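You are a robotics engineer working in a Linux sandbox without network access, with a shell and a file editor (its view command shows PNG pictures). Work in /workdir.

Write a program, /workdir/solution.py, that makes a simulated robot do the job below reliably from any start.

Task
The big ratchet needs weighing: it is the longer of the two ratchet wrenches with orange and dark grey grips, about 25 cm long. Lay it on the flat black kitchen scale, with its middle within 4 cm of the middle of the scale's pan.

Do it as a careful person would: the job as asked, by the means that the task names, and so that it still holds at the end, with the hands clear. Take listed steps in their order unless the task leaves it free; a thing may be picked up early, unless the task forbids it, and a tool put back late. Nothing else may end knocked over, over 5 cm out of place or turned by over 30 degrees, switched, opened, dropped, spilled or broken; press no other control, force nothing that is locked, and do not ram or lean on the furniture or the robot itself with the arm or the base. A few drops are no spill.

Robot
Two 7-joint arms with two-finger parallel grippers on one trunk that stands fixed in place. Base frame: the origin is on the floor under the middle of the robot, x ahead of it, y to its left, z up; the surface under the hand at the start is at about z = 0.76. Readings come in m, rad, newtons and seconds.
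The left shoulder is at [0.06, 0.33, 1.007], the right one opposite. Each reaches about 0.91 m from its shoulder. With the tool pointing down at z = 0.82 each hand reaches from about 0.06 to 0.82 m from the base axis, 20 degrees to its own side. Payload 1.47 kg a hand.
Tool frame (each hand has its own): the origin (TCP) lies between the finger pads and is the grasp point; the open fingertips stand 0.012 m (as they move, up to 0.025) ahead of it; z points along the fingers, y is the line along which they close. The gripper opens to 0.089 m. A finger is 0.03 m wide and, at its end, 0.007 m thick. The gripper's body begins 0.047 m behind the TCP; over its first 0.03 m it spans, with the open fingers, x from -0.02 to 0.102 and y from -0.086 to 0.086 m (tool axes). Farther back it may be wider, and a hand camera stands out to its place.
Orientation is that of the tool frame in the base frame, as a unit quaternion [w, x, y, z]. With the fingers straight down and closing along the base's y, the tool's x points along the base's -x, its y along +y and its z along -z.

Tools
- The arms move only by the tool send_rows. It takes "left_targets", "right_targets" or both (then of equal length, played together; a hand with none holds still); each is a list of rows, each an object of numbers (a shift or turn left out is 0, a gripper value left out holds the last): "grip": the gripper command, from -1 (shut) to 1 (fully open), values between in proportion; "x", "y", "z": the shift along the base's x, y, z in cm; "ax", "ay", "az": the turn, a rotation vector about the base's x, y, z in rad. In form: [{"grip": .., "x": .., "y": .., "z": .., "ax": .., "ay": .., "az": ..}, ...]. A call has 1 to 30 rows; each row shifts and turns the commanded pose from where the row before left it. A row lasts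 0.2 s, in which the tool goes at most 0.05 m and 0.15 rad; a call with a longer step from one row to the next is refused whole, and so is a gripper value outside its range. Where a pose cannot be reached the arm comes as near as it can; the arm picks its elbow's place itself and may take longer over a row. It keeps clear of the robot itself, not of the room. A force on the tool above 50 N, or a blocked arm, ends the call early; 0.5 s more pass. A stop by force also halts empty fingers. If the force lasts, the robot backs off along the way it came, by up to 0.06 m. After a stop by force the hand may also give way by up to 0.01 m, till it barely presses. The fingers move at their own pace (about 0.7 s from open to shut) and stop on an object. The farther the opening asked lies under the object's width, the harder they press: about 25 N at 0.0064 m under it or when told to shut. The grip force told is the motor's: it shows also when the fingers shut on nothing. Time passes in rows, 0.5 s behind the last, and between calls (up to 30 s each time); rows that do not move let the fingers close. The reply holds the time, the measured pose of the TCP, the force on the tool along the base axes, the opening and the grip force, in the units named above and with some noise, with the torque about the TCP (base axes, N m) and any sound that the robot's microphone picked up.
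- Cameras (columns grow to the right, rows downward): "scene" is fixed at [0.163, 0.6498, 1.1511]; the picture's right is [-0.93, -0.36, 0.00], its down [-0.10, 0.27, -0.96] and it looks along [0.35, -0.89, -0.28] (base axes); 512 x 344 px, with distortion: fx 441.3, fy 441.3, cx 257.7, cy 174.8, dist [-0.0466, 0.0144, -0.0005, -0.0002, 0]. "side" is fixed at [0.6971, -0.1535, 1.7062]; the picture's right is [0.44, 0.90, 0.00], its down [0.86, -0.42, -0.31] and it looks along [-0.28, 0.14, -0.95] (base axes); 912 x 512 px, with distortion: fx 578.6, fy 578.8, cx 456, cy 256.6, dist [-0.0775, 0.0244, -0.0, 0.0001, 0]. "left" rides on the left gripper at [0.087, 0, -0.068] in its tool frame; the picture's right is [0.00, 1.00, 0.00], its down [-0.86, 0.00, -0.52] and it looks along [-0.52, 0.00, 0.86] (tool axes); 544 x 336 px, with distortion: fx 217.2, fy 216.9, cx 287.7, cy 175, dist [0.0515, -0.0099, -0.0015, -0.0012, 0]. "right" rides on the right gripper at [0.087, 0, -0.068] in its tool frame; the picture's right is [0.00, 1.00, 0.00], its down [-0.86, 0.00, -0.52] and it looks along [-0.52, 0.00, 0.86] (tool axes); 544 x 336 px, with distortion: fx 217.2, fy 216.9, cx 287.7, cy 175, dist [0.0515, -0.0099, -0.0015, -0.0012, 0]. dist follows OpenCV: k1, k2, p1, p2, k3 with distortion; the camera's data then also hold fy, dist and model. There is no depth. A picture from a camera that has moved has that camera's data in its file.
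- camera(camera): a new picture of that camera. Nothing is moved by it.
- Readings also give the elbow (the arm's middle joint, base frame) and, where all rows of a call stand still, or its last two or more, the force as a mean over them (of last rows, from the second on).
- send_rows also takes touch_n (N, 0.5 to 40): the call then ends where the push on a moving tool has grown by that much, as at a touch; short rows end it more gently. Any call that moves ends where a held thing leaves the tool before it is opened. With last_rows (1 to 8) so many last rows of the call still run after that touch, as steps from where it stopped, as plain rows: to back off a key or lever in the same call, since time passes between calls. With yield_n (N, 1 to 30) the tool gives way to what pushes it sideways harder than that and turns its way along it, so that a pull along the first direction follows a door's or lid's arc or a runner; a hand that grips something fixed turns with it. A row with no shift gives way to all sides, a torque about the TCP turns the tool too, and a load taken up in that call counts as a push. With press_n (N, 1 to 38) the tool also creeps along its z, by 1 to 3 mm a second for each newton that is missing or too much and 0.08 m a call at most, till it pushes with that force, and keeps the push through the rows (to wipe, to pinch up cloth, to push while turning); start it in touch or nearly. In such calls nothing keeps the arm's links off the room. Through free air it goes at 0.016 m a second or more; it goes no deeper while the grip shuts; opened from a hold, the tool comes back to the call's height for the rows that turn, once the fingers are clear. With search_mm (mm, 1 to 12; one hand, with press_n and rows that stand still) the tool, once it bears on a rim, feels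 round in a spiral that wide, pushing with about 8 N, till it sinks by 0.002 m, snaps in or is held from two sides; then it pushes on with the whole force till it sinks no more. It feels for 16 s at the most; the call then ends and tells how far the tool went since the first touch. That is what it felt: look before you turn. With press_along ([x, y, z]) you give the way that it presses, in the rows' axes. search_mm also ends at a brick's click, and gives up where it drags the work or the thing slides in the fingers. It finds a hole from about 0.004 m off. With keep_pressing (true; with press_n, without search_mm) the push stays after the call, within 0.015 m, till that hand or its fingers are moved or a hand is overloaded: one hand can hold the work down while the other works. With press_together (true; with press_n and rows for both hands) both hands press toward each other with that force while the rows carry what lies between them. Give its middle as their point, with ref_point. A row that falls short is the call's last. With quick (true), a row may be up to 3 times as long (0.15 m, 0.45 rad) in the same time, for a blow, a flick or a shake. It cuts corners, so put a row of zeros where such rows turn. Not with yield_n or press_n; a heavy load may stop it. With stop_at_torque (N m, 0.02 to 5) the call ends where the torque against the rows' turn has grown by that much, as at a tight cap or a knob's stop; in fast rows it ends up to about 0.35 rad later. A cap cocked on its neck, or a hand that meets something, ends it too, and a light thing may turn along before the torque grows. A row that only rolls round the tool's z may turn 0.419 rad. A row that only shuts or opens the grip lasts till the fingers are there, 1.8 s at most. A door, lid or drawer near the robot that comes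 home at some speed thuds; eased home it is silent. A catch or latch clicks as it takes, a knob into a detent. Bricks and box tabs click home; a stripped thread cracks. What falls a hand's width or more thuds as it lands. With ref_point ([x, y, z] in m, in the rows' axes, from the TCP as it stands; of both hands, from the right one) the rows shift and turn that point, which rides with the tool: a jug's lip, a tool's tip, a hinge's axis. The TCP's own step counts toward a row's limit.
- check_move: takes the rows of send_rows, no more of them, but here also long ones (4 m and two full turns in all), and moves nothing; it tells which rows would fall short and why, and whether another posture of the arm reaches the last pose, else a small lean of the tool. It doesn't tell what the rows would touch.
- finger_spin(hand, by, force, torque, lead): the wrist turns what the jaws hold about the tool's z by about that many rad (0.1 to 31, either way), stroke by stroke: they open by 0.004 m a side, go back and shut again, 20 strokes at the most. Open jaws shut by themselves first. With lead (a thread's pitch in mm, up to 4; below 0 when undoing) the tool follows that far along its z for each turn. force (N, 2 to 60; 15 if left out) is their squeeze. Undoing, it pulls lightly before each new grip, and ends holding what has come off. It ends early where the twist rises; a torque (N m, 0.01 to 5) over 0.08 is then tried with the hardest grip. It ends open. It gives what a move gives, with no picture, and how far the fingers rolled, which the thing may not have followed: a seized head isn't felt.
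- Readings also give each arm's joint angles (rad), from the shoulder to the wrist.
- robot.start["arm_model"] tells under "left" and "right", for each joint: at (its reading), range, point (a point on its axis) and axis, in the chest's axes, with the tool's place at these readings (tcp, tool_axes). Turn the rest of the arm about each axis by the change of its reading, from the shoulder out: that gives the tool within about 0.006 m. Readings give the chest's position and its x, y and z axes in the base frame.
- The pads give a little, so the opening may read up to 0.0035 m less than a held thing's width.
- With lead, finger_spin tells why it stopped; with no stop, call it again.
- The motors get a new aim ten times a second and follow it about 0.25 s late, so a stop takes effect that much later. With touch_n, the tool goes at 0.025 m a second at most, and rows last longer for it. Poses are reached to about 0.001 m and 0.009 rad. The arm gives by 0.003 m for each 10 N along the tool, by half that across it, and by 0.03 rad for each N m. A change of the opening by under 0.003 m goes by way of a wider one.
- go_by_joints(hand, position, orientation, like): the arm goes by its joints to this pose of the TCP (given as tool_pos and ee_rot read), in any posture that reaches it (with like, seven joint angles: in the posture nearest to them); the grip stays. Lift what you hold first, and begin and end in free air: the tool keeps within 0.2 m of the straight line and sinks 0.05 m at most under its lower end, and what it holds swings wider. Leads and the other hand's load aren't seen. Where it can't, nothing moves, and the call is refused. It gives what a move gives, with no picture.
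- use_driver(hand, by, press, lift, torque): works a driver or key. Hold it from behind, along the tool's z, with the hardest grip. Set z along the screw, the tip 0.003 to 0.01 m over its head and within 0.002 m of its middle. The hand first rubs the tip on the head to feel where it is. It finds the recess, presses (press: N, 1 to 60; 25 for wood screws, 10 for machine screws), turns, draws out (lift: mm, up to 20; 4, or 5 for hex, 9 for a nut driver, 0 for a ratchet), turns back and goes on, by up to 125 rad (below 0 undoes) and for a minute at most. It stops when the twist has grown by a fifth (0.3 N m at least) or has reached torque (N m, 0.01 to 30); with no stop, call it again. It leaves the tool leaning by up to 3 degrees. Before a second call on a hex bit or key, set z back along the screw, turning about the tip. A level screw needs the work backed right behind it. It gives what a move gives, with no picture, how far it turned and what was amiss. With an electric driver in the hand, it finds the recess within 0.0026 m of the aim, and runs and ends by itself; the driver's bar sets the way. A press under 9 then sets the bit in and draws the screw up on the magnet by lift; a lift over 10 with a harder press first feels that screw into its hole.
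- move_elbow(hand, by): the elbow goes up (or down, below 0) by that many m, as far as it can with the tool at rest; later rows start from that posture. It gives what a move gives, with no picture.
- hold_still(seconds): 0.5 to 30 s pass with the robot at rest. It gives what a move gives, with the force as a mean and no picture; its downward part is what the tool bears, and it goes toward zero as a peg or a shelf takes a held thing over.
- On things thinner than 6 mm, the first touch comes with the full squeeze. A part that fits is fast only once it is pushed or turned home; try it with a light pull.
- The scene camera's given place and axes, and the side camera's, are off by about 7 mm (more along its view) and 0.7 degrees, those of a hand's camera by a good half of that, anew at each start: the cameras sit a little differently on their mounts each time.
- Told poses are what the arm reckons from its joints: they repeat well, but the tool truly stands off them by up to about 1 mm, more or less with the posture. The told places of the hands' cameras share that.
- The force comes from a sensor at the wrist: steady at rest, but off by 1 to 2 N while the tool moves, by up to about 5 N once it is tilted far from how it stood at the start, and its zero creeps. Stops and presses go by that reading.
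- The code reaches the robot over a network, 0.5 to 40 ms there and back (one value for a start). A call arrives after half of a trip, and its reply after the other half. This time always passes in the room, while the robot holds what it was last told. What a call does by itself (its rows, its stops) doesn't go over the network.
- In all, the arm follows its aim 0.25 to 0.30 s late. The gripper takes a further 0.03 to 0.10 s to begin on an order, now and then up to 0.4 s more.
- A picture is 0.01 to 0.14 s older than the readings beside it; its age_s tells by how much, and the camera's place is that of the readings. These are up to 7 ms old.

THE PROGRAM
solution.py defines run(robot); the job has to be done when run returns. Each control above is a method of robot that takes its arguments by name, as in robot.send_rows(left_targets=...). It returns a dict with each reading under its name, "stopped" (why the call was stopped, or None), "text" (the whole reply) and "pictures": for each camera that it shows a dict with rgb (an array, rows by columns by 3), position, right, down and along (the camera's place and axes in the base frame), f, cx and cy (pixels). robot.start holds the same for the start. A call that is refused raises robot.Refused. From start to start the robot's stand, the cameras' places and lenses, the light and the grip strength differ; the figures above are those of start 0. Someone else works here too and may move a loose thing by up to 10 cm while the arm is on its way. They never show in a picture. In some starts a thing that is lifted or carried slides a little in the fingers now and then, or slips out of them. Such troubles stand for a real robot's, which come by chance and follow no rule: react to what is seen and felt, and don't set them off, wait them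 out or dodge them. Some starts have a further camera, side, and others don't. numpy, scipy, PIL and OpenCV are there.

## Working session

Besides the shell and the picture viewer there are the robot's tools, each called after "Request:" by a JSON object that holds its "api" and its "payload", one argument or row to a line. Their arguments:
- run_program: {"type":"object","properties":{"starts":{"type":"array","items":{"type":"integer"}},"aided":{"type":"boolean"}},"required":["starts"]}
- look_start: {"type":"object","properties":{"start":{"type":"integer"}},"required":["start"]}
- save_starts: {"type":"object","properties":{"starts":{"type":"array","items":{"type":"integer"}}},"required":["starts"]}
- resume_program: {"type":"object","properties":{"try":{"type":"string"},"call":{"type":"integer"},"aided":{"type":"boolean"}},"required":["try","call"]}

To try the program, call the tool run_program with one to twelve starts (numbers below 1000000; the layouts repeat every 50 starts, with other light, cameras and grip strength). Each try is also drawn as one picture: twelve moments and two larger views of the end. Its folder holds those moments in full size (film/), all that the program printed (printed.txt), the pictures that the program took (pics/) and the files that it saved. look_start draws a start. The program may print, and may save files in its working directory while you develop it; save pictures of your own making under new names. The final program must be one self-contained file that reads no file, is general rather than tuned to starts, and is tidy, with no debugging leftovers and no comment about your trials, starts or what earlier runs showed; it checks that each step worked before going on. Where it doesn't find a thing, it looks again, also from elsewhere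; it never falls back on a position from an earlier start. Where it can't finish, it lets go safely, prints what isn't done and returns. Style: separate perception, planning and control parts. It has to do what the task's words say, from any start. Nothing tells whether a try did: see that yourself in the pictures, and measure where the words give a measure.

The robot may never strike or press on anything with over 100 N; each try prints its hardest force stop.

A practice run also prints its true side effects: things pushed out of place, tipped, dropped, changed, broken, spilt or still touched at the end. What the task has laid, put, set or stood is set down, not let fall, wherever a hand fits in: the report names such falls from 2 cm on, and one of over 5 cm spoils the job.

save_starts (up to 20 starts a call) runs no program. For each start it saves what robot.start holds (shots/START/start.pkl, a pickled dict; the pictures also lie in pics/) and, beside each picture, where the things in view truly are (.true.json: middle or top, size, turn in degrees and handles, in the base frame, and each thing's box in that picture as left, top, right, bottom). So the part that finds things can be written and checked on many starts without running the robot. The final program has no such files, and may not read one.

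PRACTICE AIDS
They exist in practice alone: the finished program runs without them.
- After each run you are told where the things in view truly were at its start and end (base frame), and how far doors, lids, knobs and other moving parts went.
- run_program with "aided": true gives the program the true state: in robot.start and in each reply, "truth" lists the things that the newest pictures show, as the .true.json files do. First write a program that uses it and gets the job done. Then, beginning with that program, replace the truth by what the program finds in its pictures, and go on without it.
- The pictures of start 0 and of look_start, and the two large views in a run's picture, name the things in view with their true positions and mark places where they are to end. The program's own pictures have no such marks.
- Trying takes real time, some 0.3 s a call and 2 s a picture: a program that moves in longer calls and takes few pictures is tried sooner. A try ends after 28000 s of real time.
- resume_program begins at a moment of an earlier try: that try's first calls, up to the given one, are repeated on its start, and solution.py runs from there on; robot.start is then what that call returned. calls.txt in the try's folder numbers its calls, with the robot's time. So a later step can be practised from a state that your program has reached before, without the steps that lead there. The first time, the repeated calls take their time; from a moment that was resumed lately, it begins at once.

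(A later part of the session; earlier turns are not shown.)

```bash
cd /workdir; cat dev/p1_*.py dev/p2_*.py dev/p3_*.py
```

```text
"""Lay the big ratchet on the kitchen scale.

One hand carries the ratchet by its shaft while the other watches the scale.
Both things are found with the hand cameras, by fitting models of their shape.
The file has three parts: perception, planning and control.
"""
from contextlib import suppress
from dataclasses import dataclass, replace
from itertools import product

import cv2
import numpy as np
from scipy.ndimage import map_coordinates
from scipy.optimize import least_squares, minimize
from scipy.spatial.transform import Rotation

# Lengths are in m, angles in rad and forces in N; places are in the base frame.
UP = np.array([0.0, 0.0, 1.0])
TABLE_Z = 0.76

# The gripper, in the tool frame.
FULL_OPENING = 0.089
FINGER_HALF_WIDTH = 0.015
FINGER_THICKNESS = 0.007
TIP_AHEAD_OPEN = 0.012
TIP_AHEAD_SHUT = 0.025

# The ratchet. Stations run along its axis, from its middle toward its head.
BUTT, COLLAR_BACK, COLLAR_FRONT, HEAD_END = -0.125, -0.038, -0.024, 0.125
GRIP_STATIONS = (-0.125, -0.123, -0.118, -0.108, -0.085, -0.060, -0.044, -0.032, -0.026, -0.024)
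GRIP_RADII = (0.0060, 0.0100, 0.0133, 0.0146, 0.0168, 0.0155, 0.0139, 0.0147, 0.0139, 0.0133)
PANEL_END, PANEL_HALF_WIDTH = -0.087, 0.008      # orange panels on two opposite faces
PANEL_FILLET = 0.007                             # where they run into the orange collar
EYE_STATION, EYE_RADIUS = -0.1165, 0.006         # orange hanging eye through those faces
BELLY_STATION, DRIVE_STATION = -0.085, 0.106     # where grip and head bear on a surface
SHAFT_WIDTH, BELLY_WIDTH = 0.0175, 0.0336
SOCKET_REACH = 0.045                             # from the axis to the end of the socket
AXIS_HEIGHT, REST_PITCH = 0.018, 0.05            # of its middle and axis as it lies on a level

# The scale, in its own frame: x from the display toward the far end of the plate.
PLATE_HALF, PLATE_CORNER = np.array([0.110, 0.085]), 0.018
PLATE_Z = TABLE_Z + 0.018
PAN_MIDDLE, PAN_NEAR_EDGE = np.array([0.018, 0.0]), -0.074
DISPLAY_MIDDLE, DISPLAY_HALF = np.array([-0.086, 0.0]), np.array([0.014, 0.031])
TARE_BUTTON = np.array([-0.086, -0.055])


def ramp(value, low, high):
    """0 up to low, 1 from high on, linear between."""
    return np.clip((value - low) / (high - low), 0.0, 1.0)


def wrap(angle):
    return (angle + np.pi) % (2 * np.pi) - np.pi


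def unit(vector):
    return vector / np.linalg.norm(vector, axis=-1, keepdims=True)


def direction(heading):
    return np.array([np.cos(heading), np.sin(heading), 0.0])


def box(xs, ys, zs):
    return np.array(list(product(xs, ys, zs)))


def turn_2d(angle):
    return np.array([[np.cos(angle), -np.sin(angle)], [np.sin(angle), np.cos(angle)]])


# ---------------------------------------------------------------------------
# Perception: hand-camera pictures
# ---------------------------------------------------------------------------

def tip_ahead(opening):
    """How far the fingertips stand ahead of the TCP; they swing on an arc."""
    return TIP_AHEAD_SHUT - (TIP_AHEAD_SHUT - TIP_AHEAD_OPEN) * (opening / FULL_OPENING) ** 2


def colour_classes(rgb):
    """How orange and how dark grey each pixel is (0 to 1), whatever the exposure."""
    red, green, blue = cv2.split(rgb)
    gain = np.clip(170 / max(np.percentile(np.maximum(red, green), 90), 1.0), 0.6, 1.6)
    lost_red = 1.5 * ramp(red, 200, 250) * np.maximum(np.minimum(green - blue, 3 * (red - green)), 0)
    red, green, blue = gain * (red + lost_red), gain * green, gain * blue

    hue = (green - blue) / np.maximum(red - blue, 1.0)
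    orange = ramp((red - green) / (red + green + blue + 150), 0.04, 0.19) * ramp(hue, 0.10, 0.20) * ramp(red, 60, 100)
    greenish = ramp((green - np.maximum(red, blue)) / (green + 20), 0.05, 0.13)
    pale = ramp(np.maximum(red, green), 105, 165)
    return orange, (1 - orange) * (1 - np.maximum(greenish, pale))


class View:
    """A hand camera's picture, with its geometry and colour classes."""

    def __init__(self, picture, tcp, tool_axes, opening, mount_shift=(0.0, 0.0, 0.0)):
        self.tcp, self.tool_axes, self.opening = tcp, tool_axes, opening
        self.position = np.asarray(picture["position"], float) + tool_axes @ mount_shift
        self.axes = np.array([picture["right"], picture["down"], picture["along"]], float)
        self.focal = np.array([picture["f"], picture.get("fy", picture["f"])], float)
        self.centre = np.array([picture["cx"], picture["cy"]], float)
        self.lens = np.asarray(picture.get("dist", np.zeros(5)), float)
        self.rgb = cv2.GaussianBlur(np.asarray(picture["rgb"], np.float32), (0, 0), 0.7)

        self.shade = np.log(self.rgb[..., 1] + 20)
        self.orange, self.grey = colour_classes(self.rgb)
        self.clear = np.zeros(self.shade.shape, np.float32)
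        self.clear[2:-2, 2:-2] = 1.0
        self._hide_fingers()

    def project(self, points):
        """Pixel places (column, row) of points; far outside for those not ahead of the camera."""
        local = (points - self.position) @ self.axes.T
        depth = np.maximum(local[..., 2], 1e-3)
        x, y = np.clip(local[..., 0] / depth, -2, 2), np.clip(local[..., 1] / depth, -2, 2)
        k1, k2, p1, p2, k3 = self.lens
        r2 = np.minimum(x * x + y * y, 3.0)
        gain = 1 + r2 * (k1 + r2 * (k2 + r2 * k3))
        bent = np.stack([x * gain + 2 * p1 * x * y + p2 * (r2 + 2 * x * x),
                         y * gain + 2 * p2 * x * y + p1 * (r2 + 2 * y * y)], -1)
        return np.where(local[..., 2:] > 1e-3, self.centre + self.focal * bent, -1e3)

    def on_level(self, pixels, height):
        """The points at this height that the pixels show."""
        matrix = np.array([[self.focal[0], 0, self.centre[0]],
                           [0, self.focal[1], self.centre[1]], [0, 0, 1]])
        flat = cv2.undistortPoints(np.asarray(pixels, float).reshape(-1, 1, 2), matrix, self.lens)[:, 0]
        rays = np.column_stack([flat, np.ones(len(flat))]) @ self.axes
        rays = rays[rays[:, 2] < -0.2]
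        return self.position + rays * ((height - self.position[2]) / rays[:, 2:])

    def from_tool(self, points):
        return self.tcp + np.asarray(points) @ self.tool_axes.T

    def hide(self, corners):
        """Mark as unusable what the convex body with these corners covers."""
        corners = corners[(corners - self.position) @ self.axes[2] > 0.01]
        if len(corners) >= 3:
            outline = cv2.convexHull(np.round(self.project(corners)).astype(np.int32))
            cv2.fillConvexPoly(self.clear, outline, 0.0)

    def hide_other_gripper(self, tcp, tool_axes):
        for part in (box((-0.02, 0.02), (-0.06, 0.06), (0.025, -0.05)),
                     box((-0.04, 0.11), (-0.09, 0.09), (-0.045, -0.25))):
            self.hide(tcp + part @ tool_axes.T)

    def _hide_fingers(self):
        inner, tip = self.opening / 2 - 0.002, tip_ahead(self.opening) + 0.003
        for side in (-1, 1):
            for thickness, front, back in ((0.014, tip, tip - 0.05), (0.030, tip - 0.035, tip - 0.06)):
                self.hide(self.from_tool(box((-0.018, 0.019), (side * inner, side * (inner + thickness)),
                                             (front, back))))


def sample(layer, pixels, outside="constant"):
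    return map_coordinates(layer, [pixels[..., 1], pixels[..., 0]], order=1, mode=outside)


def calibrate_mount(views):
    """How far a hand camera sits from its told place (tool axes), from its open fingers' outline.

    The views come from one camera, so the fingers stay put while the background changes.
    """
    view = views[0]
    shade = np.max([each.shade for each in views], axis=0)
    x, y, z = FINGER_HALF_WIDTH, view.opening / 2, tip_ahead(view.opening)
    chain = np.array([(x, y + FINGER_THICKNESS, z - 0.016), (x, y + FINGER_THICKNESS, z),
                      (x, y, z), (-x, y, z), (-x, y, z - 0.030)])
    points, normals = [], []
    for side in (-1, 1):
        corners = view.from_tool(chain * (1, side, 1))
        for start, end in zip(corners[:-1], corners[1:]):
            along = unit(view.project(end) - view.project(start))
            points.append(start + np.linspace(0.15, 0.85, 8)[:, None] * (end - start))
            normals.append(np.tile(side * np.array([-along[1], along[0]]), (8, 1)))
    points, normals = np.concatenate(points), np.concatenate(normals)

    best, contrast = np.zeros(3), 0.0
    for step, count in ((0.0015, 7), (0.0004, 4)):
        ticks = np.arange(-count, count + 1) * step
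        shifts = best + np.stack(np.meshgrid(ticks, ticks, ticks), -1).reshape(-1, 3)
        pixels = view.project(points - (shifts @ view.tool_axes.T)[:, None])
        rise = sample(shade, pixels + 1.5 * normals, "nearest") - sample(shade, pixels - 1.5 * normals, "nearest")
        scores = np.tanh(rise / 0.5).mean(axis=1)
        best, contrast = shifts[scores.argmax()], scores.max()
    return best if contrast > 0.3 else np.zeros(3)


# ---------------------------------------------------------------------------
# Perception: the ratchet
# ---------------------------------------------------------------------------

@dataclass
class Ratchet:
    middle: np.ndarray
    heading: float              # of the axis, toward the head
    pitch: float = REST_PITCH   # head up
    roll: float = 0.0           # of the panels' normal, up from the left of the heading
    match: float = 0.0          # 0 to 1: how well the pictures bear this pose out

    @property
    def axis(self):
        return np.cos(self.pitch) * direction(self.heading) + np.sin(self.pitch) * UP

    @property
    def left(self):
        return direction(self.heading + np.pi / 2)

    @property
    def underside(self):
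        """The height of its lowest point."""
        dips = np.array([BELLY_STATION, DRIVE_STATION]) * np.sin(self.pitch - REST_PITCH)
        return self.middle[2] + dips.min() - AXIS_HEIGHT

    def at(self, station):
        return self.middle + np.multiply.outer(station, self.axis)

    def shifted(self, step):
        return Ratchet(self.middle + step[:3], self.heading + step[3], self.pitch + step[4], self.roll + step[5])

    def hide_in(self, view):
        for part in (box((BUTT, HEAD_END), (-0.018, 0.018), (-0.015, 0.015)),
                     box((DRIVE_STATION - 0.02, HEAD_END), (-SOCKET_REACH, SOCKET_REACH), (-0.015, 0.015))):
            view.hide(self.middle + part @ np.array([self.axis, self.left, UP]))


SHARP_RANGE = 0.16          # nearer than this, a picture shows finer detail than the model has
GRIP_GRID = [grid.ravel() for grid in np.meshgrid(
    np.concatenate([np.arange(-0.132, -0.044, 0.003), np.arange(-0.0435, -0.012, 0.0015)]),
    np.linspace(-1.4, 1.4, 25))]


def grip_appearance(ratchet, view, blur):
    """Pixels on and around the grip, with how much of each is grip and how much is orange."""
    station, across = GRIP_GRID
    radius = np.interp(station, GRIP_STATIONS, GRIP_RADII)
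    axis, left = ratchet.axis, ratchet.left
    to_camera = view.position - ratchet.at(COLLAR_BACK)
    facing = unit(to_camera - (to_camera @ axis) * axis)
    bulge = np.sqrt(np.maximum(1 - across ** 2, 0))
    outward = across[:, None] * np.cross(axis, facing) + bulge[:, None] * facing
    pixels = view.project(ratchet.at(station) + radius[:, None] * outward)

    soft = blur * max(np.linalg.norm(to_camera), SHARP_RANGE) / view.focal[0]

    def within(margin):
        return ramp(margin, -soft, soft)

    face = np.cos(ratchet.roll) * left + np.sin(ratchet.roll) * np.cross(axis, left)
    off_face = np.arccos(np.minimum(np.abs(unit(outward) @ face), 1.0)) * radius
    foreshortening = np.maximum(bulge, 0.3)
    into_collar, into_panel = station - COLLAR_BACK, (PANEL_HALF_WIDTH - off_face) * foreshortening
    into_orange = np.hypot(np.maximum(into_collar + PANEL_FILLET, 0),
                           np.maximum(into_panel + PANEL_FILLET, 0)) - PANEL_FILLET
    eye = within((EYE_RADIUS - np.hypot(off_face, station - EYE_STATION)) * foreshortening)
    body = within((1 - np.abs(across)) * radius) * within(station - BUTT) * within(COLLAR_FRONT - station)
    return pixels, body, body * np.maximum(within(into_orange) * within(station - PANEL_END), 0.8 * eye)


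def shaft_evidence(ratchet, view):
    """0 to 1: how clearly a straight shaft runs on from the collar; 1 if it is out of sight."""
    across = np.linspace(-0.010, 0.010, 11)[:, None] * ratchet.left
    pixels = view.project(ratchet.at(np.linspace(-0.012, 0.048, 16))[:, None] + across)
    shade = sample(view.shade, pixels)[(sample(view.clear, pixels) > 0.9).all(axis=1)]
    if len(shade) < 6:
        return 1.0
    steps = np.abs(np.diff(shade, axis=1)).mean(), np.abs(shade[2:] - shade[:-2]).mean() / 2
    return float(ramp(steps[0] / (steps[1] + 0.01), 1.0, 2.0))


def grip_match(ratchet, view):
    """How well a view shows the big ratchet at this pose (0 to 1), or None if it is out of sight."""
    pixels, body, orange = grip_appearance(ratchet, view, 1.5)
    station = GRIP_GRID[0]
    clear = sample(view.clear, pixels) > 0.9
    dark = clear & (body > 0.9) & (orange < 0.1)
    collar = (orange > 0.5) & (station > COLLAR_BACK)
    if (clear & collar).sum() <= 0.4 * collar.sum() or dark.sum() < 60:
        return None
    seen_orange, seen_grey = sample(view.orange, pixels), sample(view.grey, pixels)

    def overlap(part):      # sheen washes the colour out, so weak orange counts where orange belongs
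        return (np.minimum(orange, 1.8 * seen_orange)[part].sum()
                / max(np.maximum(orange, seen_orange)[part].sum(), 1e-6))

    rear = dark & (station < PANEL_END)
    return float(min(overlap(clear), overlap(clear & (station > COLLAR_BACK)))
                 * min(seen_grey[part].mean() for part in (dark, rear) if part.sum() >= 60)
                 * (0.6 + 0.4 * shaft_evidence(ratchet, view)))


def fit_ratchet(guess, views, leeway=(0.05, 0.05, 0.02, 1.0, 0.06, 3.0), blurs=(4.0, 1.5)):
    """Refine a pose on the views; leeway says how freely each of its six numbers may leave the guess."""
    scale = np.array([0.001, 0.001, 0.001, 0.01, 0.01, 0.05])
    step = np.zeros(6)
    for blur in blurs:
        layers = []
        for view in views:
            closeness = max(1.0, SHARP_RANGE / np.linalg.norm(view.position - guess.at(COLLAR_BACK)))
            smooth = [cv2.GaussianBlur(layer, (0, 0), 0.45 * blur * closeness) for layer in (view.orange, view.grey)]
            pixels = grip_appearance(guess.shifted(step), view, blur)[0]
            layers.append((view, *smooth, sample(view.clear, pixels)))

        def misfit(change):
            total = step + change * scale
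            ratchet = guess.shifted(total)
            parts = [total / leeway]
            for view, seen_orange, seen_grey, clear in layers:
                pixels, body, orange = grip_appearance(ratchet, view, blur)
                parts.append(clear * (sample(seen_orange, pixels, "nearest") - orange))
                parts.append(0.6 * clear * (sample(seen_grey, pixels, "nearest") - (body - orange)))
            return np.concatenate(parts)

        def slopes(change):
            return np.column_stack([(misfit(change + nudge) - misfit(change - nudge)) / 0.6
                                    for nudge in 0.3 * np.eye(6)])

        step = step + scale * least_squares(misfit, np.zeros(6), slopes, x_scale=3.0,
                                            max_nfev=14, ftol=1e-4, xtol=1e-3).x
    ratchet = guess.shifted(step)
    matches = [match for match in (grip_match(ratchet, view) for view in views) if match is not None]
    return replace(ratchet, heading=wrap(ratchet.heading), match=min(matches, default=0.0))


def ratchet_guesses(view, height, count=12):
    """Rough poses from one view: an orange patch that is collar and panel of a long dark grip."""
    top = height + 0.008
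    headings = np.arange(0, 2 * np.pi, np.radians(6))
    ahead = np.array([direction(heading) for heading in headings])
    left = np.cross(UP, ahead)
    grip = np.maximum(view.grey, 0.7 * view.orange)

    def share(spots, layer, forwards, widths, unseen):
        offsets = np.stack([forward * ahead + width * left for forward in forwards for width in widths], 1)
        pixels = view.project(spots[:, None, None] + offsets)
        clear = sample(view.clear, pixels)
        return (clear * sample(layer, pixels) + (1 - clear) * unseen).mean(axis=2)

    ranked = []
    patches, labels = cv2.connectedComponents(((view.orange > 0.6) & (view.clear > 0)).astype(np.uint8))
    for label in range(1, patches):
        spots = view.on_level(np.argwhere(labels == label)[:, ::-1], top)
        spots = spots[np.unique(np.round(spots[:, :2] / 0.004), axis=0, return_index=True)[1]]
        if not 10 <= len(spots) <= 400:
            continue
        apart = spots[None] - spots[:, None]
        covered = (np.abs(apart @ ahead.T + 0.027) < 0.039) & (np.abs(apart @ left.T) < 0.020)
        score = (covered.mean(axis=1) ** 2
                 * share(spots, view.orange, (-0.002, 0.002), (-0.011, -0.006, 0, 0.006, 0.011), 0.0)
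                 * share(spots, grip, np.arange(-0.08, -0.015, 0.012), (-0.01, 0, 0.01), 0.7) ** 2
                 * share(spots, view.grey, (-0.066, -0.075), (-0.01, 0, 0.01), 0.7)
                 * (1 - share(spots, view.orange, (0.015, 0.022), (-0.008, 0, 0.008), 0.0)))
        for _ in range(3):
            spot, index = np.unravel_index(score.argmax(), score.shape)
            collar = spots[spot] - (top - height) * UP
            middle = collar - (COLLAR_BACK + COLLAR_FRONT) / 2 * ahead[index]
            guess = Ratchet(middle, wrap(headings[index]))
            ranked.append(replace(guess, match=score[spot, index] * (0.3 + 0.7 * shaft_evidence(guess, view))))
            near = np.linalg.norm(apart[spot], axis=1) < 0.02
            score[np.ix_(near, np.abs(wrap(headings - headings[index])) < 0.35)] = 0
    return sorted((guess for guess in ranked if guess.match > 0.03), key=lambda guess: -guess.match)[:count]


def with_best_roll(ratchet, view):
    def misfit(roll):
        pixels, _, orange = grip_appearance(replace(ratchet, roll=roll), view, 3.0)
        return np.sum(sample(view.clear, pixels) * (sample(view.orange, pixels) - orange) ** 2)
    return replace(ratchet, roll=min(np.arange(-0.5, 0.5, 0.0625) * np.pi, key=misfit))


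FAIR_MATCH, SURE_MATCH = 0.5, 0.7


def best_of(finds):
    return max(filter(None, finds), key=lambda find: find.match, default=None)


def find_ratchet(view):
    """The big ratchet in one view, or None. A single distant view tells its height only roughly."""
    fits = [fit_ratchet(with_best_roll(guess, view), [view], leeway=(0.05, 0.05, 0.005, 1.0, 0.03, 3.0))
            for guess in ratchet_guesses(view, TABLE_Z + AXIS_HEIGHT)]
    find_ratchet.fits = fits  # DEV
    return best_of(fit for fit in fits if fit.match >= FAIR_MATCH)


def locate_ratchet(views):
    """The big ratchet where several close views show it together, or None."""
    found = best_of(map(find_ratchet, views))
    fit = found and fit_ratchet(found, views)
    return fit if fit and fit.match >= FAIR_MATCH else None


def follow_ratchet(expected, view):
    """The ratchet near its expected pose in one close view, or None."""
    fit = fit_ratchet(expected, [view], leeway=(0.01, 0.01, 0.005, 0.2, 0.03, 1.0), blurs=(8.0, 4.0, 1.5))
    return fit if fit.match >= FAIR_MATCH else None
```

```bash
cd /workdir; cat dev/p4_*.py dev/p5_*.py
```

```text
# ---------------------------------------------------------------------------
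# Perception: the scale
# ---------------------------------------------------------------------------

@dataclass
class Scale:
    centre: np.ndarray      # x and y of the plate
    heading: float          # from the display toward the far end
    match: float = 0.0

    def place(self, local):
        """Base x and y of points given in the scale's frame."""
        return self.centre + local @ turn_2d(self.heading).T

    def local(self, points):
        return (points[..., :2] - self.centre) @ turn_2d(self.heading)

    @property
    def pan_middle(self):
        return self.place(PAN_MIDDLE)


def plate_margin(local):
    """How far inside the plate's rounded outline these points of the scale's frame lie."""
    beyond = np.abs(local) - (PLATE_HALF - PLATE_CORNER)
    return PLATE_CORNER - np.linalg.norm(np.maximum(beyond, 0), axis=-1) - np.minimum(beyond.max(axis=-1), 0)


def rectangle_sides(middle, half, corner, spacing):
    """Points on the straight sides, with +1 where a side's normal is along x and -1 where along y."""
    points, senses = [], []
    for normal in (0, 1):
        run = half[1 - normal] - corner
        for along in np.linspace(-run, run, int(2 * run / spacing) + 1):
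            for side in (-half[normal], half[normal]):
                points.append(middle + ((side, along) if normal == 0 else (along, side)))
                senses.append(1 - 2 * normal)
    return np.array(points), np.array(senses)


PLATE_SIDES = rectangle_sides(np.zeros(2), PLATE_HALF, PLATE_CORNER, 0.005)
DISPLAY_SIDES = rectangle_sides(DISPLAY_MIDDLE, DISPLAY_HALF, 0.003, 0.004)
DISPLAY_FACE = rectangle_sides(DISPLAY_MIDDLE, DISPLAY_HALF - 0.004, 0.0, 0.004)[0]
DISPLAY_SURROUND = rectangle_sides(DISPLAY_MIDDLE, DISPLAY_HALF + 0.005, 0.0, 0.004)[0]
BARE_PAN = np.array(list(product(np.arange(-0.06, 0.101, 0.01), np.arange(-0.075, 0.076, 0.01))))


class TopMap:
    """Views laid flat at the height of the plate: where it is plain, and where which edges run.

    An edge is a complex number: its strength (to 1) and twice the angle of its normal.
    """
    CELL = 0.0025
    GRAIN = 0.022 ** 2      # squared change of log colour per cell that still counts as plain
    LOW, HIGH = np.array([0.10, -0.65]), np.array([0.90, 0.65])

    def __init__(self, views):
        x, y = np.meshgrid(*(np.arange(low, high, self.CELL) for low, high in zip(self.LOW, self.HIGH)))
        cells = np.dstack([x, y, np.full_like(x, PLATE_Z)])
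        edges = plain = shade = weights = self.seen = 0.0
        for view in views:
            pixels = view.project(cells).astype(np.float32)
            colour = cv2.remap(np.log(view.rgb + 30), pixels, None, cv2.INTER_LINEAR)
            colour = cv2.GaussianBlur(colour, (0, 0), 0.7)
            slope_y, slope_x = np.gradient(colour, axis=(0, 1))
            xx, yy, xy = (cv2.GaussianBlur(moment.mean(axis=2), (0, 0), 0.8)
                          for moment in (slope_x * slope_x, slope_y * slope_y, slope_x * slope_y))
            clear = cv2.erode(cv2.remap(view.clear, pixels, None, cv2.INTER_NEAREST), np.ones((5, 5)))
            weight = clear * np.maximum(np.linalg.norm(cells - view.position, axis=2), 0.25) ** -3
            edges = edges + weight * (xx - yy + 2j * xy) / (xx + yy + 4 * self.GRAIN)
            plain = plain + weight * self.GRAIN / (xx + yy + self.GRAIN)
            shade = shade + weight * colour[..., 1]
            weights, self.seen = weights + weight, np.maximum(self.seen, clear)
        self.edges, self.plain, self.shade = (layer / (weights + 1e-6) for layer in (edges, plain, shade))

    def _read(self, layer, scale, local):
        return sample(layer, (scale.place(local) - self.LOW) / self.CELL)

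    def evidence(self, scale):
        """Means over the plate's outline, the display's outline and the bare pan; unseen points count 0."""
        outlines = [np.mean(senses * (self._read(self.edges, scale, points) * np.exp(-2j * scale.heading)).real)
                    for points, senses in (PLATE_SIDES, DISPLAY_SIDES)]
        return np.array([*outlines, self._read(self.plain, scale, BARE_PAN).mean()])

    def match(self, scale):
        """0 to 1: how well the parts in sight bear out a plain plate with a pale display."""
        sight = [self._read(self.seen, scale, points).mean() for points in (PLATE_SIDES[0], DISPLAY_SIDES[0], BARE_PAN)]
        face, surround = (self._read(self.shade, scale, points)[self._read(self.seen, scale, points) > 0.99]
                          for points in (DISPLAY_FACE, DISPLAY_SURROUND))
        if min(len(face), len(surround)) < 8:
            return 0.0
        shown = np.maximum(self.evidence(scale), 0) / np.maximum(sight, 0.4)
        return float(np.prod(shown) ** (1 / 3) * ramp(np.percentile(face, 70) - np.median(surround), 0.1, 0.4))

    def likely_scales(self):
        """For each of many headings, the place where the scale's pattern fits best."""
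        reach = int(np.linalg.norm(PLATE_HALF) / self.CELL) + 1

        def correlate(layer, heading, points, weights):
            kernel = np.zeros((2 * reach + 1, 2 * reach + 1), np.float32)
            columns, rows = np.round(points @ turn_2d(heading).T / self.CELL + reach).astype(int).T
            np.add.at(kernel, (rows, columns), weights)
            return cv2.filter2D(layer.astype(np.float32), -1, kernel, borderType=cv2.BORDER_CONSTANT)

        sides = np.concatenate([PLATE_SIDES[0], DISPLAY_SIDES[0]])
        senses = np.concatenate([PLATE_SIDES[1] / len(PLATE_SIDES[1]), 0.6 * DISPLAY_SIDES[1] / len(DISPLAY_SIDES[1])])
        for heading in np.radians(np.arange(-180, 180, 4)):
            score = (correlate((self.edges * np.exp(-2j * heading)).real, heading, sides, senses)
                     + correlate(self.plain - 0.4 * self.seen, heading, BARE_PAN, 0.7 / len(BARE_PAN)))
            row, column = np.unravel_index(score.argmax(), score.shape)
            yield Scale(self.LOW + self.CELL * np.array([column, row]), heading, score[row, column])

    def fit(self, guess):
        def scale_at(step):
            return Scale(guess.centre + step[:2], guess.heading + 10 * step[2])

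        options = {"initial_simplex": np.vstack([np.zeros(3), 0.002 * np.eye(3)]), "xatol": 1e-4, "fatol": 1e-3}
        scale = scale_at(minimize(lambda step: -self.evidence(scale_at(step)) @ (1.0, 0.6, 0.3), np.zeros(3),
                                  method="Nelder-Mead", options=options).x)
        return replace(scale, match=self.match(scale))


def find_scale(views):
    """The scale in these views, or None."""
    top = TopMap(views)
    guesses = sorted(top.likely_scales(), key=lambda guess: -guess.match)[:12]
    best = max(map(top.fit, guesses), key=lambda fit: fit.match)
    find_scale.best = best  # DEV
    return best if best.match >= FAIR_MATCH else None


# ---------------------------------------------------------------------------
# Planning
# ---------------------------------------------------------------------------

FINGERS_DOWN = np.diag([-1.0, 1.0, -1.0])
ELBOW_UP = {"left": [0.9, 0.0, -0.45, 1.9, -0.1, 1.5, -2.6], "right": [1.3, -0.5, -0.8, 2.0, -0.4, 1.5, -2.5]}

# Where a hand looks over the bench from: x, y to its own side, z and pitch.
LOOKOUTS = ((0.33, 0.20, 1.02, 0.45), (0.48, 0.18, 1.00, 0.20), (0.38, 0.36, 1.08, 0.20),
            (0.55, 0.16, 1.04, 0.10), (0.38, 0.16, 0.96, 0.25))
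TIPS_UNDER_AXIS, TIPS_OVER_TABLE = 0.0155, 0.0025
HOVER = 0.06                # of the hand over its place of grasp or release
CARRY_CLEARANCE = 0.021     # of the ratchet over the plate; low, so that a slip does no harm
LAY_OFF_MIDDLE = 0.020      # how far from the pan's middle the ratchet's middle may be aimed
KEEP_OFF_MIDDLE = 0.032     # and how far from there it may be seen to lie
FREEING_WAY = 0.045         # how far a ratchet whose shaft is hemmed in is drawn back


@dataclass(frozen=True)
class Grasp:
    station: float
    width: float    # of the ratchet there
    gap: float      # between it and each finger on the way down

    @property
    def opening(self):
        return self.width + 2 * self.gap

    def fits(self, opening):
        """Whether fingers that read this opening are shut on the ratchet alone."""
        return -0.008 < opening - self.width < 0.0035


# The ratchet hangs level only from near its balance point; the later grasps are for tight places.
SHAFT_GRASPS = tuple(Grasp(station, SHAFT_WIDTH, gap) for station, gap in
                     ((0.008, 0.008), (0.008, 0.003), (-0.006, 0.003), (0.022, 0.003)))
GRIP_GRASP = Grasp(BELLY_STATION, BELLY_WIDTH, 0.006)


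@dataclass
class Pose:
    """A place of the TCP, and the hand's turn from fingers down with its camera toward the robot."""
    position: np.ndarray
    yaw: float = 0.0
    pitch: float = 0.0      # the fingers toward the camera's side, so that it looks more steeply down
    roll: float = 0.0       # the fingers toward the hand's left

    @property
    def angles(self):
        return np.array([self.yaw, self.pitch, self.roll])

    @property
    def axes(self):
        return Rotation.from_euler("ZYX", self.angles).as_matrix() @ FINGERS_DOWN

    def angle_to(self, other):
        return float(np.linalg.norm(other.angles - self.angles))

    def is_near(self, other):
        return np.linalg.norm(other.position - self.position) < 0.006 and self.angle_to(other) < 0.05

    def toward(self, other, share):
        return Pose(self.position + share * (other.position - self.position),
                    *(self.angles + share * (other.angles - self.angles)))

    def at_height(self, height):
        return replace(self, position=np.array([*self.position[:2], height]))

    def moved(self, shift):
        return replace(self, position=self.position + shift)


def wrist_yaw(yaw, side):
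    """The yaw as that arm's wrist counts it: the left turns freely leftward, the right rightward."""
    return wrap(yaw - side * 1.3) + side * 1.3


def lookout_pose(lookout, side):
    x, y, z, pitch = lookout
    return Pose(np.array([x, side * y, z]), pitch=pitch)


def watch_poses(scale, ratchet, side):
    """Places from which the idle hand sees the scale, out of the carrying hand's way."""
    y = side * max(side * scale.centre[1], side * ratchet.middle[1])
    return [Pose(np.array([scale.centre[0] + ahead, y + side * aside, z]), pitch=0.3, roll=-0.2 * side)
            for ahead, aside, z in ((0.03, 0.25, 1.04), (0.10, 0.30, 1.12), (-0.02, 0.30, 1.00))]


def stereo_poses(ratchet, side):
    """Close views of the grip, from its two sides in turn."""
    return [Pose(ratchet.at(station) + side * aside * ratchet.left + above * UP, wrist_yaw(ratchet.heading, side))
            for station, aside, above in ((-0.045, 0.05, 0.125), (-0.045, -0.04, 0.125),
                                          (-0.015, 0.03, 0.110), (-0.025, -0.06, 0.150))]


def grasp_pose(ratchet, grasp, side):
    """Across the ratchet, as deep as the fingertips may go, with the camera toward its butt."""
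    point = ratchet.at(grasp.station)
    tips = max(point[2] - TIPS_UNDER_AXIS, TABLE_Z + TIPS_OVER_TABLE)
    return Pose(point, wrist_yaw(ratchet.heading, side)).at_height(tips + TIP_AHEAD_SHUT)


def carried(ratchet, before, after):
    """Where a held ratchet is once the upright hand has gone from one pose to another."""
    turn = after.yaw - before.yaw
    offset = Rotation.from_euler("z", turn).apply(ratchet.middle - before.position)
    return replace(ratchet, middle=after.position + offset, heading=wrap(ratchet.heading + turn))


def at_carry_height(pose, held):
    return pose.moved((PLATE_Z + CARRY_CLEARANCE - held.underside) * UP)


def drawn_out_pose(pose, held, scale):
    """Back along the ratchet's own line, out from among its neighbours, till abreast of the scale."""
    ahead = direction(held.heading)
    way = np.clip((held.middle[:2] - scale.pan_middle) @ ahead[:2] - 0.03, 0.0, 0.25)
    return pose.moved(-way * ahead)


def bearing_margin(middle, heading):
    """How far inside the pan grip and head bear, whichever way the socket points (scale's frame)."""
    bearings = np.array([(BELLY_STATION, 0.0), (DRIVE_STATION, 0.0),
                         (DRIVE_STATION - 0.005, 0.025), (DRIVE_STATION - 0.005, -0.025)])
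    points = middle[..., None, :] + bearings @ turn_2d(heading).T
    return np.minimum(plate_margin(points), points[..., 0] - PAN_NEAR_EDGE).min(axis=-1)


def tare_clearance(middle, heading):
    """How far the ratchet's axis or socket lies from the tare button (scale's frame)."""
    along, across = np.moveaxis((TARE_BUTTON - middle) @ turn_2d(heading), -1, 0)
    return np.minimum(np.hypot(along - np.clip(along, BUTT, HEAD_END), across),
                      np.hypot(along - DRIVE_STATION, across - np.clip(across, -SOCKET_REACH, SOCKET_REACH)))


def laying_poses(scale, held, pose, side):
    """Hand poses over the scale, the best first. The ratchet outspans the pan, so it goes aslant."""
    offsets = np.array(list(product(np.linspace(-LAY_OFF_MIDDLE, LAY_OFF_MIDDLE, 21), repeat=2)))
    offsets = offsets[np.linalg.norm(offsets, axis=1) <= LAY_OFF_MIDDLE]
    middles, options = PAN_MIDDLE + offsets, []
    for heading in np.radians(np.arange(-180, 180, 5)):
        margins = np.where(tare_clearance(middles, heading) > 0.04, bearing_margin(middles, heading), -1.0)
        merits = margins - 0.2 * np.linalg.norm(offsets, axis=1)
        best = merits.argmax()
        if margins[best] > 0.002:
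            turned = replace(pose, yaw=wrist_yaw(pose.yaw + scale.heading + heading - held.heading, side))
            shift = scale.place(middles[best]) - carried(held, pose, turned).middle[:2]
            options.append((0.005 * pose.angle_to(turned) - merits[best], turned.moved(np.append(shift, 0.0))))
    return [option for _, option in sorted(options, key=lambda option: option[0])]


def lies_on_scale(ratchet, scale):
    """Whether it rests on the plate alone, well within the asked distance of the pan's middle."""
    bearings = scale.local(ratchet.at(np.array([BELLY_STATION, DRIVE_STATION])))
    return (np.linalg.norm(ratchet.middle[:2] - scale.pan_middle) < KEEP_OFF_MIDDLE
            and abs(ratchet.middle[2] - AXIS_HEIGHT - PLATE_Z) < 0.012
            and plate_margin(bearings).min() > -0.003)
```

```bash
cd /workdir; cat dev/p6_*.py dev/p7_*.py
```

```text
# ---------------------------------------------------------------------------
# Control: arms and cameras
# ---------------------------------------------------------------------------

ROW_TIME, ROWS_PER_CALL = 0.2, 30
SETTLING_ROWS = [{"x": 0.0}] * 2


class Setback(Exception):
    """A step did not work out."""


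def grip_command(opening):
    return float(np.clip(2 * opening / FULL_OPENING - 1, -1, 1))


def row_between(before, after):
    shift = 100 * (after.position - before.position)
    turn = Rotation.from_matrix(after.axes @ before.axes.T).as_rotvec()
    return dict(zip(("x", "y", "z", "ax", "ay", "az"), map(float, (*shift, *turn))))


class Rig:
    """The robot and its latest readings."""

    def __init__(self, robot):
        self.robot, self.readings = robot, robot.start

    def call(self, control, **arguments):
        try:
            reply = getattr(self.robot, control)(**arguments)
        except self.robot.Refused as refusal:
            raise Setback(f"{control} was refused: {refusal}") from refusal
        if "left_tool_pos" in reply:
            self.readings = reply
        return reply


class Hand:
    """One arm with its gripper and camera."""

    def __init__(self, rig, name):
        self.rig, self.name = rig, name
        self.side = 1 if name == "left" else -1
        self.mount_shift, self._finger_views = np.zeros(3), []

    def read(self, what):
        return np.asarray(self.rig.readings[f"{self.name}_{what}"], float)

    @property
    def axes(self):
        return Rotation.from_quat(np.roll(self.read("ee_rot"), -1)).as_matrix()

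    @property
    def pose(self):
        yaw, pitch, roll = Rotation.from_matrix(self.axes @ FINGERS_DOWN.T).as_euler("ZYX")
        return Pose(self.read("tool_pos"), wrist_yaw(yaw, self.side), pitch, roll)

    @property
    def opening(self):
        return float(self.read("width"))

    def look(self):
        """A new view. The first few with open fingers also calibrate the camera's mount."""
        picture = self.rig.call("camera", camera=self.name)["pictures"][self.name]
        state = picture, self.read("tool_pos"), self.axes, self.opening
        if len(self._finger_views) < 4 and self.opening > FULL_OPENING - 0.001:
            self._finger_views.append(View(*state))
            self.mount_shift = calibrate_mount(self._finger_views)
        return View(*state, self.mount_shift)

    def _rows(self, poses, speed, turn_rate=0.65):
        """Rows through the poses, easing in and out of each leg."""
        stops = [self.pose]
        for goal in poses:
            here = stops[-1]
            seconds = max(np.linalg.norm(goal.position - here.position) / speed, here.angle_to(goal) / turn_rate)
            count = max(2, int(np.ceil(1.5 * seconds / ROW_TIME)))
            stops += [here.toward(goal, share * share * (3 - 2 * share)) for share in np.arange(1, count + 1) / count]
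        return [row_between(before, after) for before, after in zip(stops[:-1], stops[1:])]

    def can_reach(self, pose):
        reply = self.rig.call("check_move", **{f"{self.name}_targets": [row_between(self.pose, pose)]})
        return "fall short" not in reply["text"]

    def _send(self, rows, **options):
        """Play the rows; returns why they were stopped, or None."""
        for first in range(0, len(rows), ROWS_PER_CALL):
            batch = {f"{self.name}_targets": rows[first:first + ROWS_PER_CALL]}
            stopped = self.rig.call("send_rows", **batch, **options)["stopped"]
            if stopped:
                return stopped
        return None

    def _go(self, poses, speed, opening=None):
        rows = self._rows(poses, speed)
        if opening is not None:
            rows[0]["grip"] = grip_command(opening)
        stopped = self._send(rows + SETTLING_ROWS)
        if stopped:
            raise Setback(f"the {self.name} hand was stopped ({stopped})")

    def move(self, *poses, speed=0.15):
        """Go through the poses in free air, and check that the last one was reached."""
        self._go(poses, speed)
        if not self.pose.is_near(poses[-1]):
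            raise Setback(f"the {self.name} hand fell short of its pose")

    def travel(self, goal, opening=FULL_OPENING):
        """Take the empty hand as near to a pose as it gets, crossing over at the greater height."""
        here = self.pose
        rise = goal.position[2] - here.position[2]
        corner = here.moved(rise * UP) if rise > 0 else goal.moved(-rise * UP)
        self._go([corner, goal] if abs(rise) > 0.03 else [goal], 0.22, opening)

    def feel_along(self, way, force, speed=0.012):
        """Creep along a straight way; returns whether a push of that force ended it."""
        count = int(np.clip(np.ceil(np.linalg.norm(way) / (speed * ROW_TIME)), 1, ROWS_PER_CALL))
        return bool(self._send([row_between(self.pose, self.pose.moved(way / count))] * count, touch_n=force))

    def feel_down(self, height, force):
        return self.feel_along((height - self.pose.position[2]) * UP, force)

    def set_opening(self, opening):
        self._send([{"grip": grip_command(opening)}] + SETTLING_ROWS)

    def load(self):
        """The downward force on the tool, as a mean at rest."""
        self.rig.call("hold_still", seconds=0.5)
        return -float(self.read("wrist_force")[2])

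    def settle_posture(self, pose):
        """Go to a pose with the elbow up and the wrist unwound, whatever the posture now."""
        here = self.pose
        clear = np.array([min(here.position[0], pose.position[0]), here.position[1],
                          max(here.position[2], pose.position[2])])
        if np.linalg.norm(clear - here.position) > 0.06:
            self.travel(replace(here, position=clear))
        quaternion = np.roll(Rotation.from_matrix(pose.axes).as_quat(), 1)
        with suppress(Setback):     # where that is refused, the present posture has to do
            self.rig.call("go_by_joints", hand=self.name, position=pose.position.tolist(),
                          orientation=quaternion.tolist(), like=ELBOW_UP[self.name])


# ---------------------------------------------------------------------------
# Control: the job
# ---------------------------------------------------------------------------

ATTEMPTS = 8
SAFE_HEIGHT = TABLE_Z + 0.2
LEAST_WEIGHT = 3.5      # the big ratchet weighs about 6 N


class Job:
    def __init__(self, robot):
        rig = Rig(robot)
        self.hands = [Hand(rig, "left"), Hand(rig, "right")]
        self.carrier, self.watcher = self.hands
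        self.grasp = None   # the one that the carrier's fingers are shut in
        self.trail = []     # where the carrier has been since the lift

    def attempt(self):
        """Do the job from the bench as it now is; raises Setback where a step fails."""
        for hand in (self.carrier, self.watcher):
            hand.look()
            hand.settle_posture(lookout_pose(LOOKOUTS[0], hand.side))
        scale, ratchet = self.survey()
        self.share_roles(scale, ratchet)
        ratchet, _ = self.sight(ratchet)
        if not lies_on_scale(ratchet, scale):
            held = self.pick_up(ratchet)
            held, scale = self.carry(held, scale)
            ratchet, views = self.sight(self.set_down(held))
            scale = self.watch_scale(scale, ratchet, views)
            if not lies_on_scale(ratchet, scale):
                raise Setback("the ratchet does not lie well on the scale")
        self.carrier.travel(lookout_pose(LOOKOUTS[0], self.carrier.side))
        return np.linalg.norm(ratchet.middle[:2] - scale.pan_middle)

    def survey(self):
        """Look over the bench, from more and more places, till both things are found."""
        scale = ratchet = None
        for lookout in LOOKOUTS:
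            for hand in self.hands:
                hand.travel(lookout_pose(lookout, hand.side))
            views = [hand.look() for hand in self.hands]
            scale = scale or find_scale(views)
            ratchet = best_of([ratchet, *map(find_ratchet, views)])
            if scale and ratchet and ratchet.match >= SURE_MATCH:
                break
        if not (scale and ratchet):
            raise Setback(f"the {'big ratchet' if scale else 'scale'} was not found")
        return scale, ratchet

    def share_roles(self, scale, ratchet):
        """The hand on the ratchet's side of the scale carries it, unless only the other reaches it."""
        side = 1 if ratchet.middle[1] >= scale.centre[1] else -1
        for carrier, watcher in (self.hands[::side], self.hands[::-side]):
            watcher.travel(watch_poses(scale, ratchet, watcher.side)[0])
            if carrier.can_reach(grasp_pose(ratchet, SHAFT_GRASPS[0], carrier.side)):
                self.carrier, self.watcher = carrier, watcher
                return
        raise Setback("the big ratchet is out of reach")

    def sight(self, rough):
        """The ratchet's pose from the first two close views that agree on it, and those views."""
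        views = []
        for pose in stereo_poses(rough, self.carrier.side):
            self.carrier.travel(pose)
            views = [*views[-1:], self.carrier.look()]
            ratchet = len(views) == 2 and locate_ratchet(views)
            if ratchet:
                return ratchet, views
        raise Setback("close views do not show the big ratchet in one place")

    def watch_scale(self, scale, ratchet, carrier_views):
        """Find the scale anew with both cameras; failing that, the watcher looks from elsewhere."""
        for view in carrier_views:
            ratchet.hide_in(view)
        for elsewhere in (None, *watch_poses(scale, ratchet, self.watcher.side)[1:]):
            if elsewhere:
                self.watcher.travel(elsewhere)
            view = self.watcher.look()
            view.hide_other_gripper(self.carrier.pose.position, self.carrier.axes)
            ratchet.hide_in(view)
            found = find_scale([view, *carrier_views])
            if found:
                if np.linalg.norm(found.centre - scale.centre) > 0.02:
                    self.watcher.travel(watch_poses(found, ratchet, self.watcher.side)[0])
                return found
        raise Setback("the scale is no longer seen")

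    def pick_up(self, ratchet):
        """Take the ratchet by its shaft and lift it; returns its pose in the air."""
        hand = self.carrier
        empty_load = hand.load()
        for grasp in SHAFT_GRASPS:
            ratchet = self.take_hold(ratchet, grasp)
            if self.holding():
                break
        else:
            self.free_shaft(ratchet)
            raise Setback("the shaft was hemmed in, so the ratchet had to be drawn back first")
        held = self.take_along(ratchet, at_carry_height(hand.pose, ratchet), speed=0.08)
        if hand.load() - empty_load < LEAST_WEIGHT:
            raise Setback("what was lifted is too light for the big ratchet")
        return held

    def take_hold(self, ratchet, grasp):
        """Shut the fingers on the ratchet, or rise empty if a neighbour is in the way; returns its pose."""
        hand = self.carrier
        hand.travel(grasp_pose(ratchet, grasp, hand.side).moved(HOVER * UP), grasp.opening)
        ratchet = follow_ratchet(ratchet, hand.look())
        if not ratchet:
            raise Setback("the ratchet is no longer under the hand")
        goal = grasp_pose(ratchet, grasp, hand.side)
        hand.move(goal.moved(HOVER * UP))
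        if hand.feel_down(goal.position[2], force=4.0):
            hand.move(hand.pose.moved(0.002 * UP))
            if hand.pose.position[2] > goal.position[2] + 0.008:
                hand.move(goal.moved(HOVER * UP))
                return ratchet

        between = follow_ratchet(ratchet, hand.look())
        if not between or np.linalg.norm((between.at(grasp.station) - goal.position)[:2]) > 0.008:
            raise Setback("the ratchet is not between the fingers")
        self.grasp = grasp
        hand.set_opening(0.0)
        if not self.holding():
            self.release()
        return between

    def holding(self):
        return self.grasp is not None and self.grasp.fits(self.carrier.opening)

    def free_shaft(self, ratchet):
        """Draw the ratchet a little way back by its grip, with its head left to slide."""
        hand = self.carrier
        ratchet = self.take_hold(ratchet, GRIP_GRASP)
        if not self.holding():
            raise Setback("there is no room for the fingers beside shaft or grip")
        rest = hand.pose.position[2]
        hand.move(hand.pose.moved(0.006 * UP))
        hand.feel_along(-FREEING_WAY * direction(ratchet.heading), force=8.0)
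        hand.feel_down(rest, force=3.0)
        self.release()

    def take_along(self, held, goal, speed=0.15):
        """Move the held ratchet; returns its new pose."""
        before = self.carrier.pose
        self.carrier.move(goal, speed=speed)
        self.trail.append(goal)
        if not self.holding():
            raise Setback("the ratchet slipped out of the fingers")
        return carried(held, before, self.carrier.pose)

    def carry(self, held, scale):
        """Bring the ratchet over the pan, making up for a slide in the fingers or a shift of the scale."""
        hand = self.carrier
        held = self.take_along(held, drawn_out_pose(hand.pose, held, scale))
        for _ in range(5):
            view = hand.look()
            held = follow_ratchet(held, view) or held
            if held.underside < PLATE_Z + CARRY_CLEARANCE / 2:
                held = self.take_along(held, at_carry_height(hand.pose, held))
            scale = self.watch_scale(scale, held, [view])
            goal = next(filter(hand.can_reach, laying_poses(scale, held, hand.pose, hand.side)), None)
            if goal is None:
                raise Setback("the scale is out of reach")
            if hand.pose.is_near(goal):
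                return held, scale
            held = self.take_along(held, goal)
        raise Setback("the ratchet did not come to rest over the pan")

    def set_down(self, held):
        """Lower the ratchet till the plate bears its weight, and let go; returns where it was left."""
        hand, above = self.carrier, self.carrier.pose
        full_load = hand.load()
        for _ in range(3):
            hand.feel_down(PLATE_Z + TIP_AHEAD_SHUT - 0.004, force=4.0)
            hand.move(hand.pose.moved(-0.0015 * UP))    # a touch leaves the hand barely pressing
            if full_load - hand.load() > LEAST_WEIGHT / 2:
                laid = carried(held, above, hand.pose)
                self.release()
                return laid
        raise Setback("the plate did not take the ratchet's weight")

    def release(self):
        hand, grasp = self.carrier, self.grasp
        self.grasp, self.trail = None, []
        hand.set_opening(max(hand.opening, grasp.width) + 2 * grasp.gap)
        hand.move(hand.pose.moved(HOVER * UP), speed=0.1)

    def let_go_safely(self):
        """After a setback: put back what is still held, and raise the hand clear of the bench."""
        hand = self.carrier
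        if self.grasp:
            with suppress(Setback):
                hand.load()
                if self.holding() and self.trail:
                    hand.move(*reversed(self.trail))
            with suppress(Setback):
                if self.holding():
                    hand.feel_down(TABLE_Z + TIP_AHEAD_SHUT, force=3.0)
            with suppress(Setback):
                self.release()
        with suppress(Setback):
            hand.move(hand.pose.at_height(max(hand.pose.position[2], SAFE_HEIGHT)))
            hand.set_opening(FULL_OPENING)


def run(robot):
    job = Job(robot)
    for _ in range(ATTEMPTS):
        try:
            off_middle = job.attempt()
        except Setback as setback:
            print(f"Setback: {setback}.")
            job.let_go_safely()
        else:
            print(f"Done: the big ratchet lies on the scale, {100 * off_middle:.1f} cm from the middle of the pan.")
            return
    print("Not done: the big ratchet was not seen to lie on the middle of the scale.")
```

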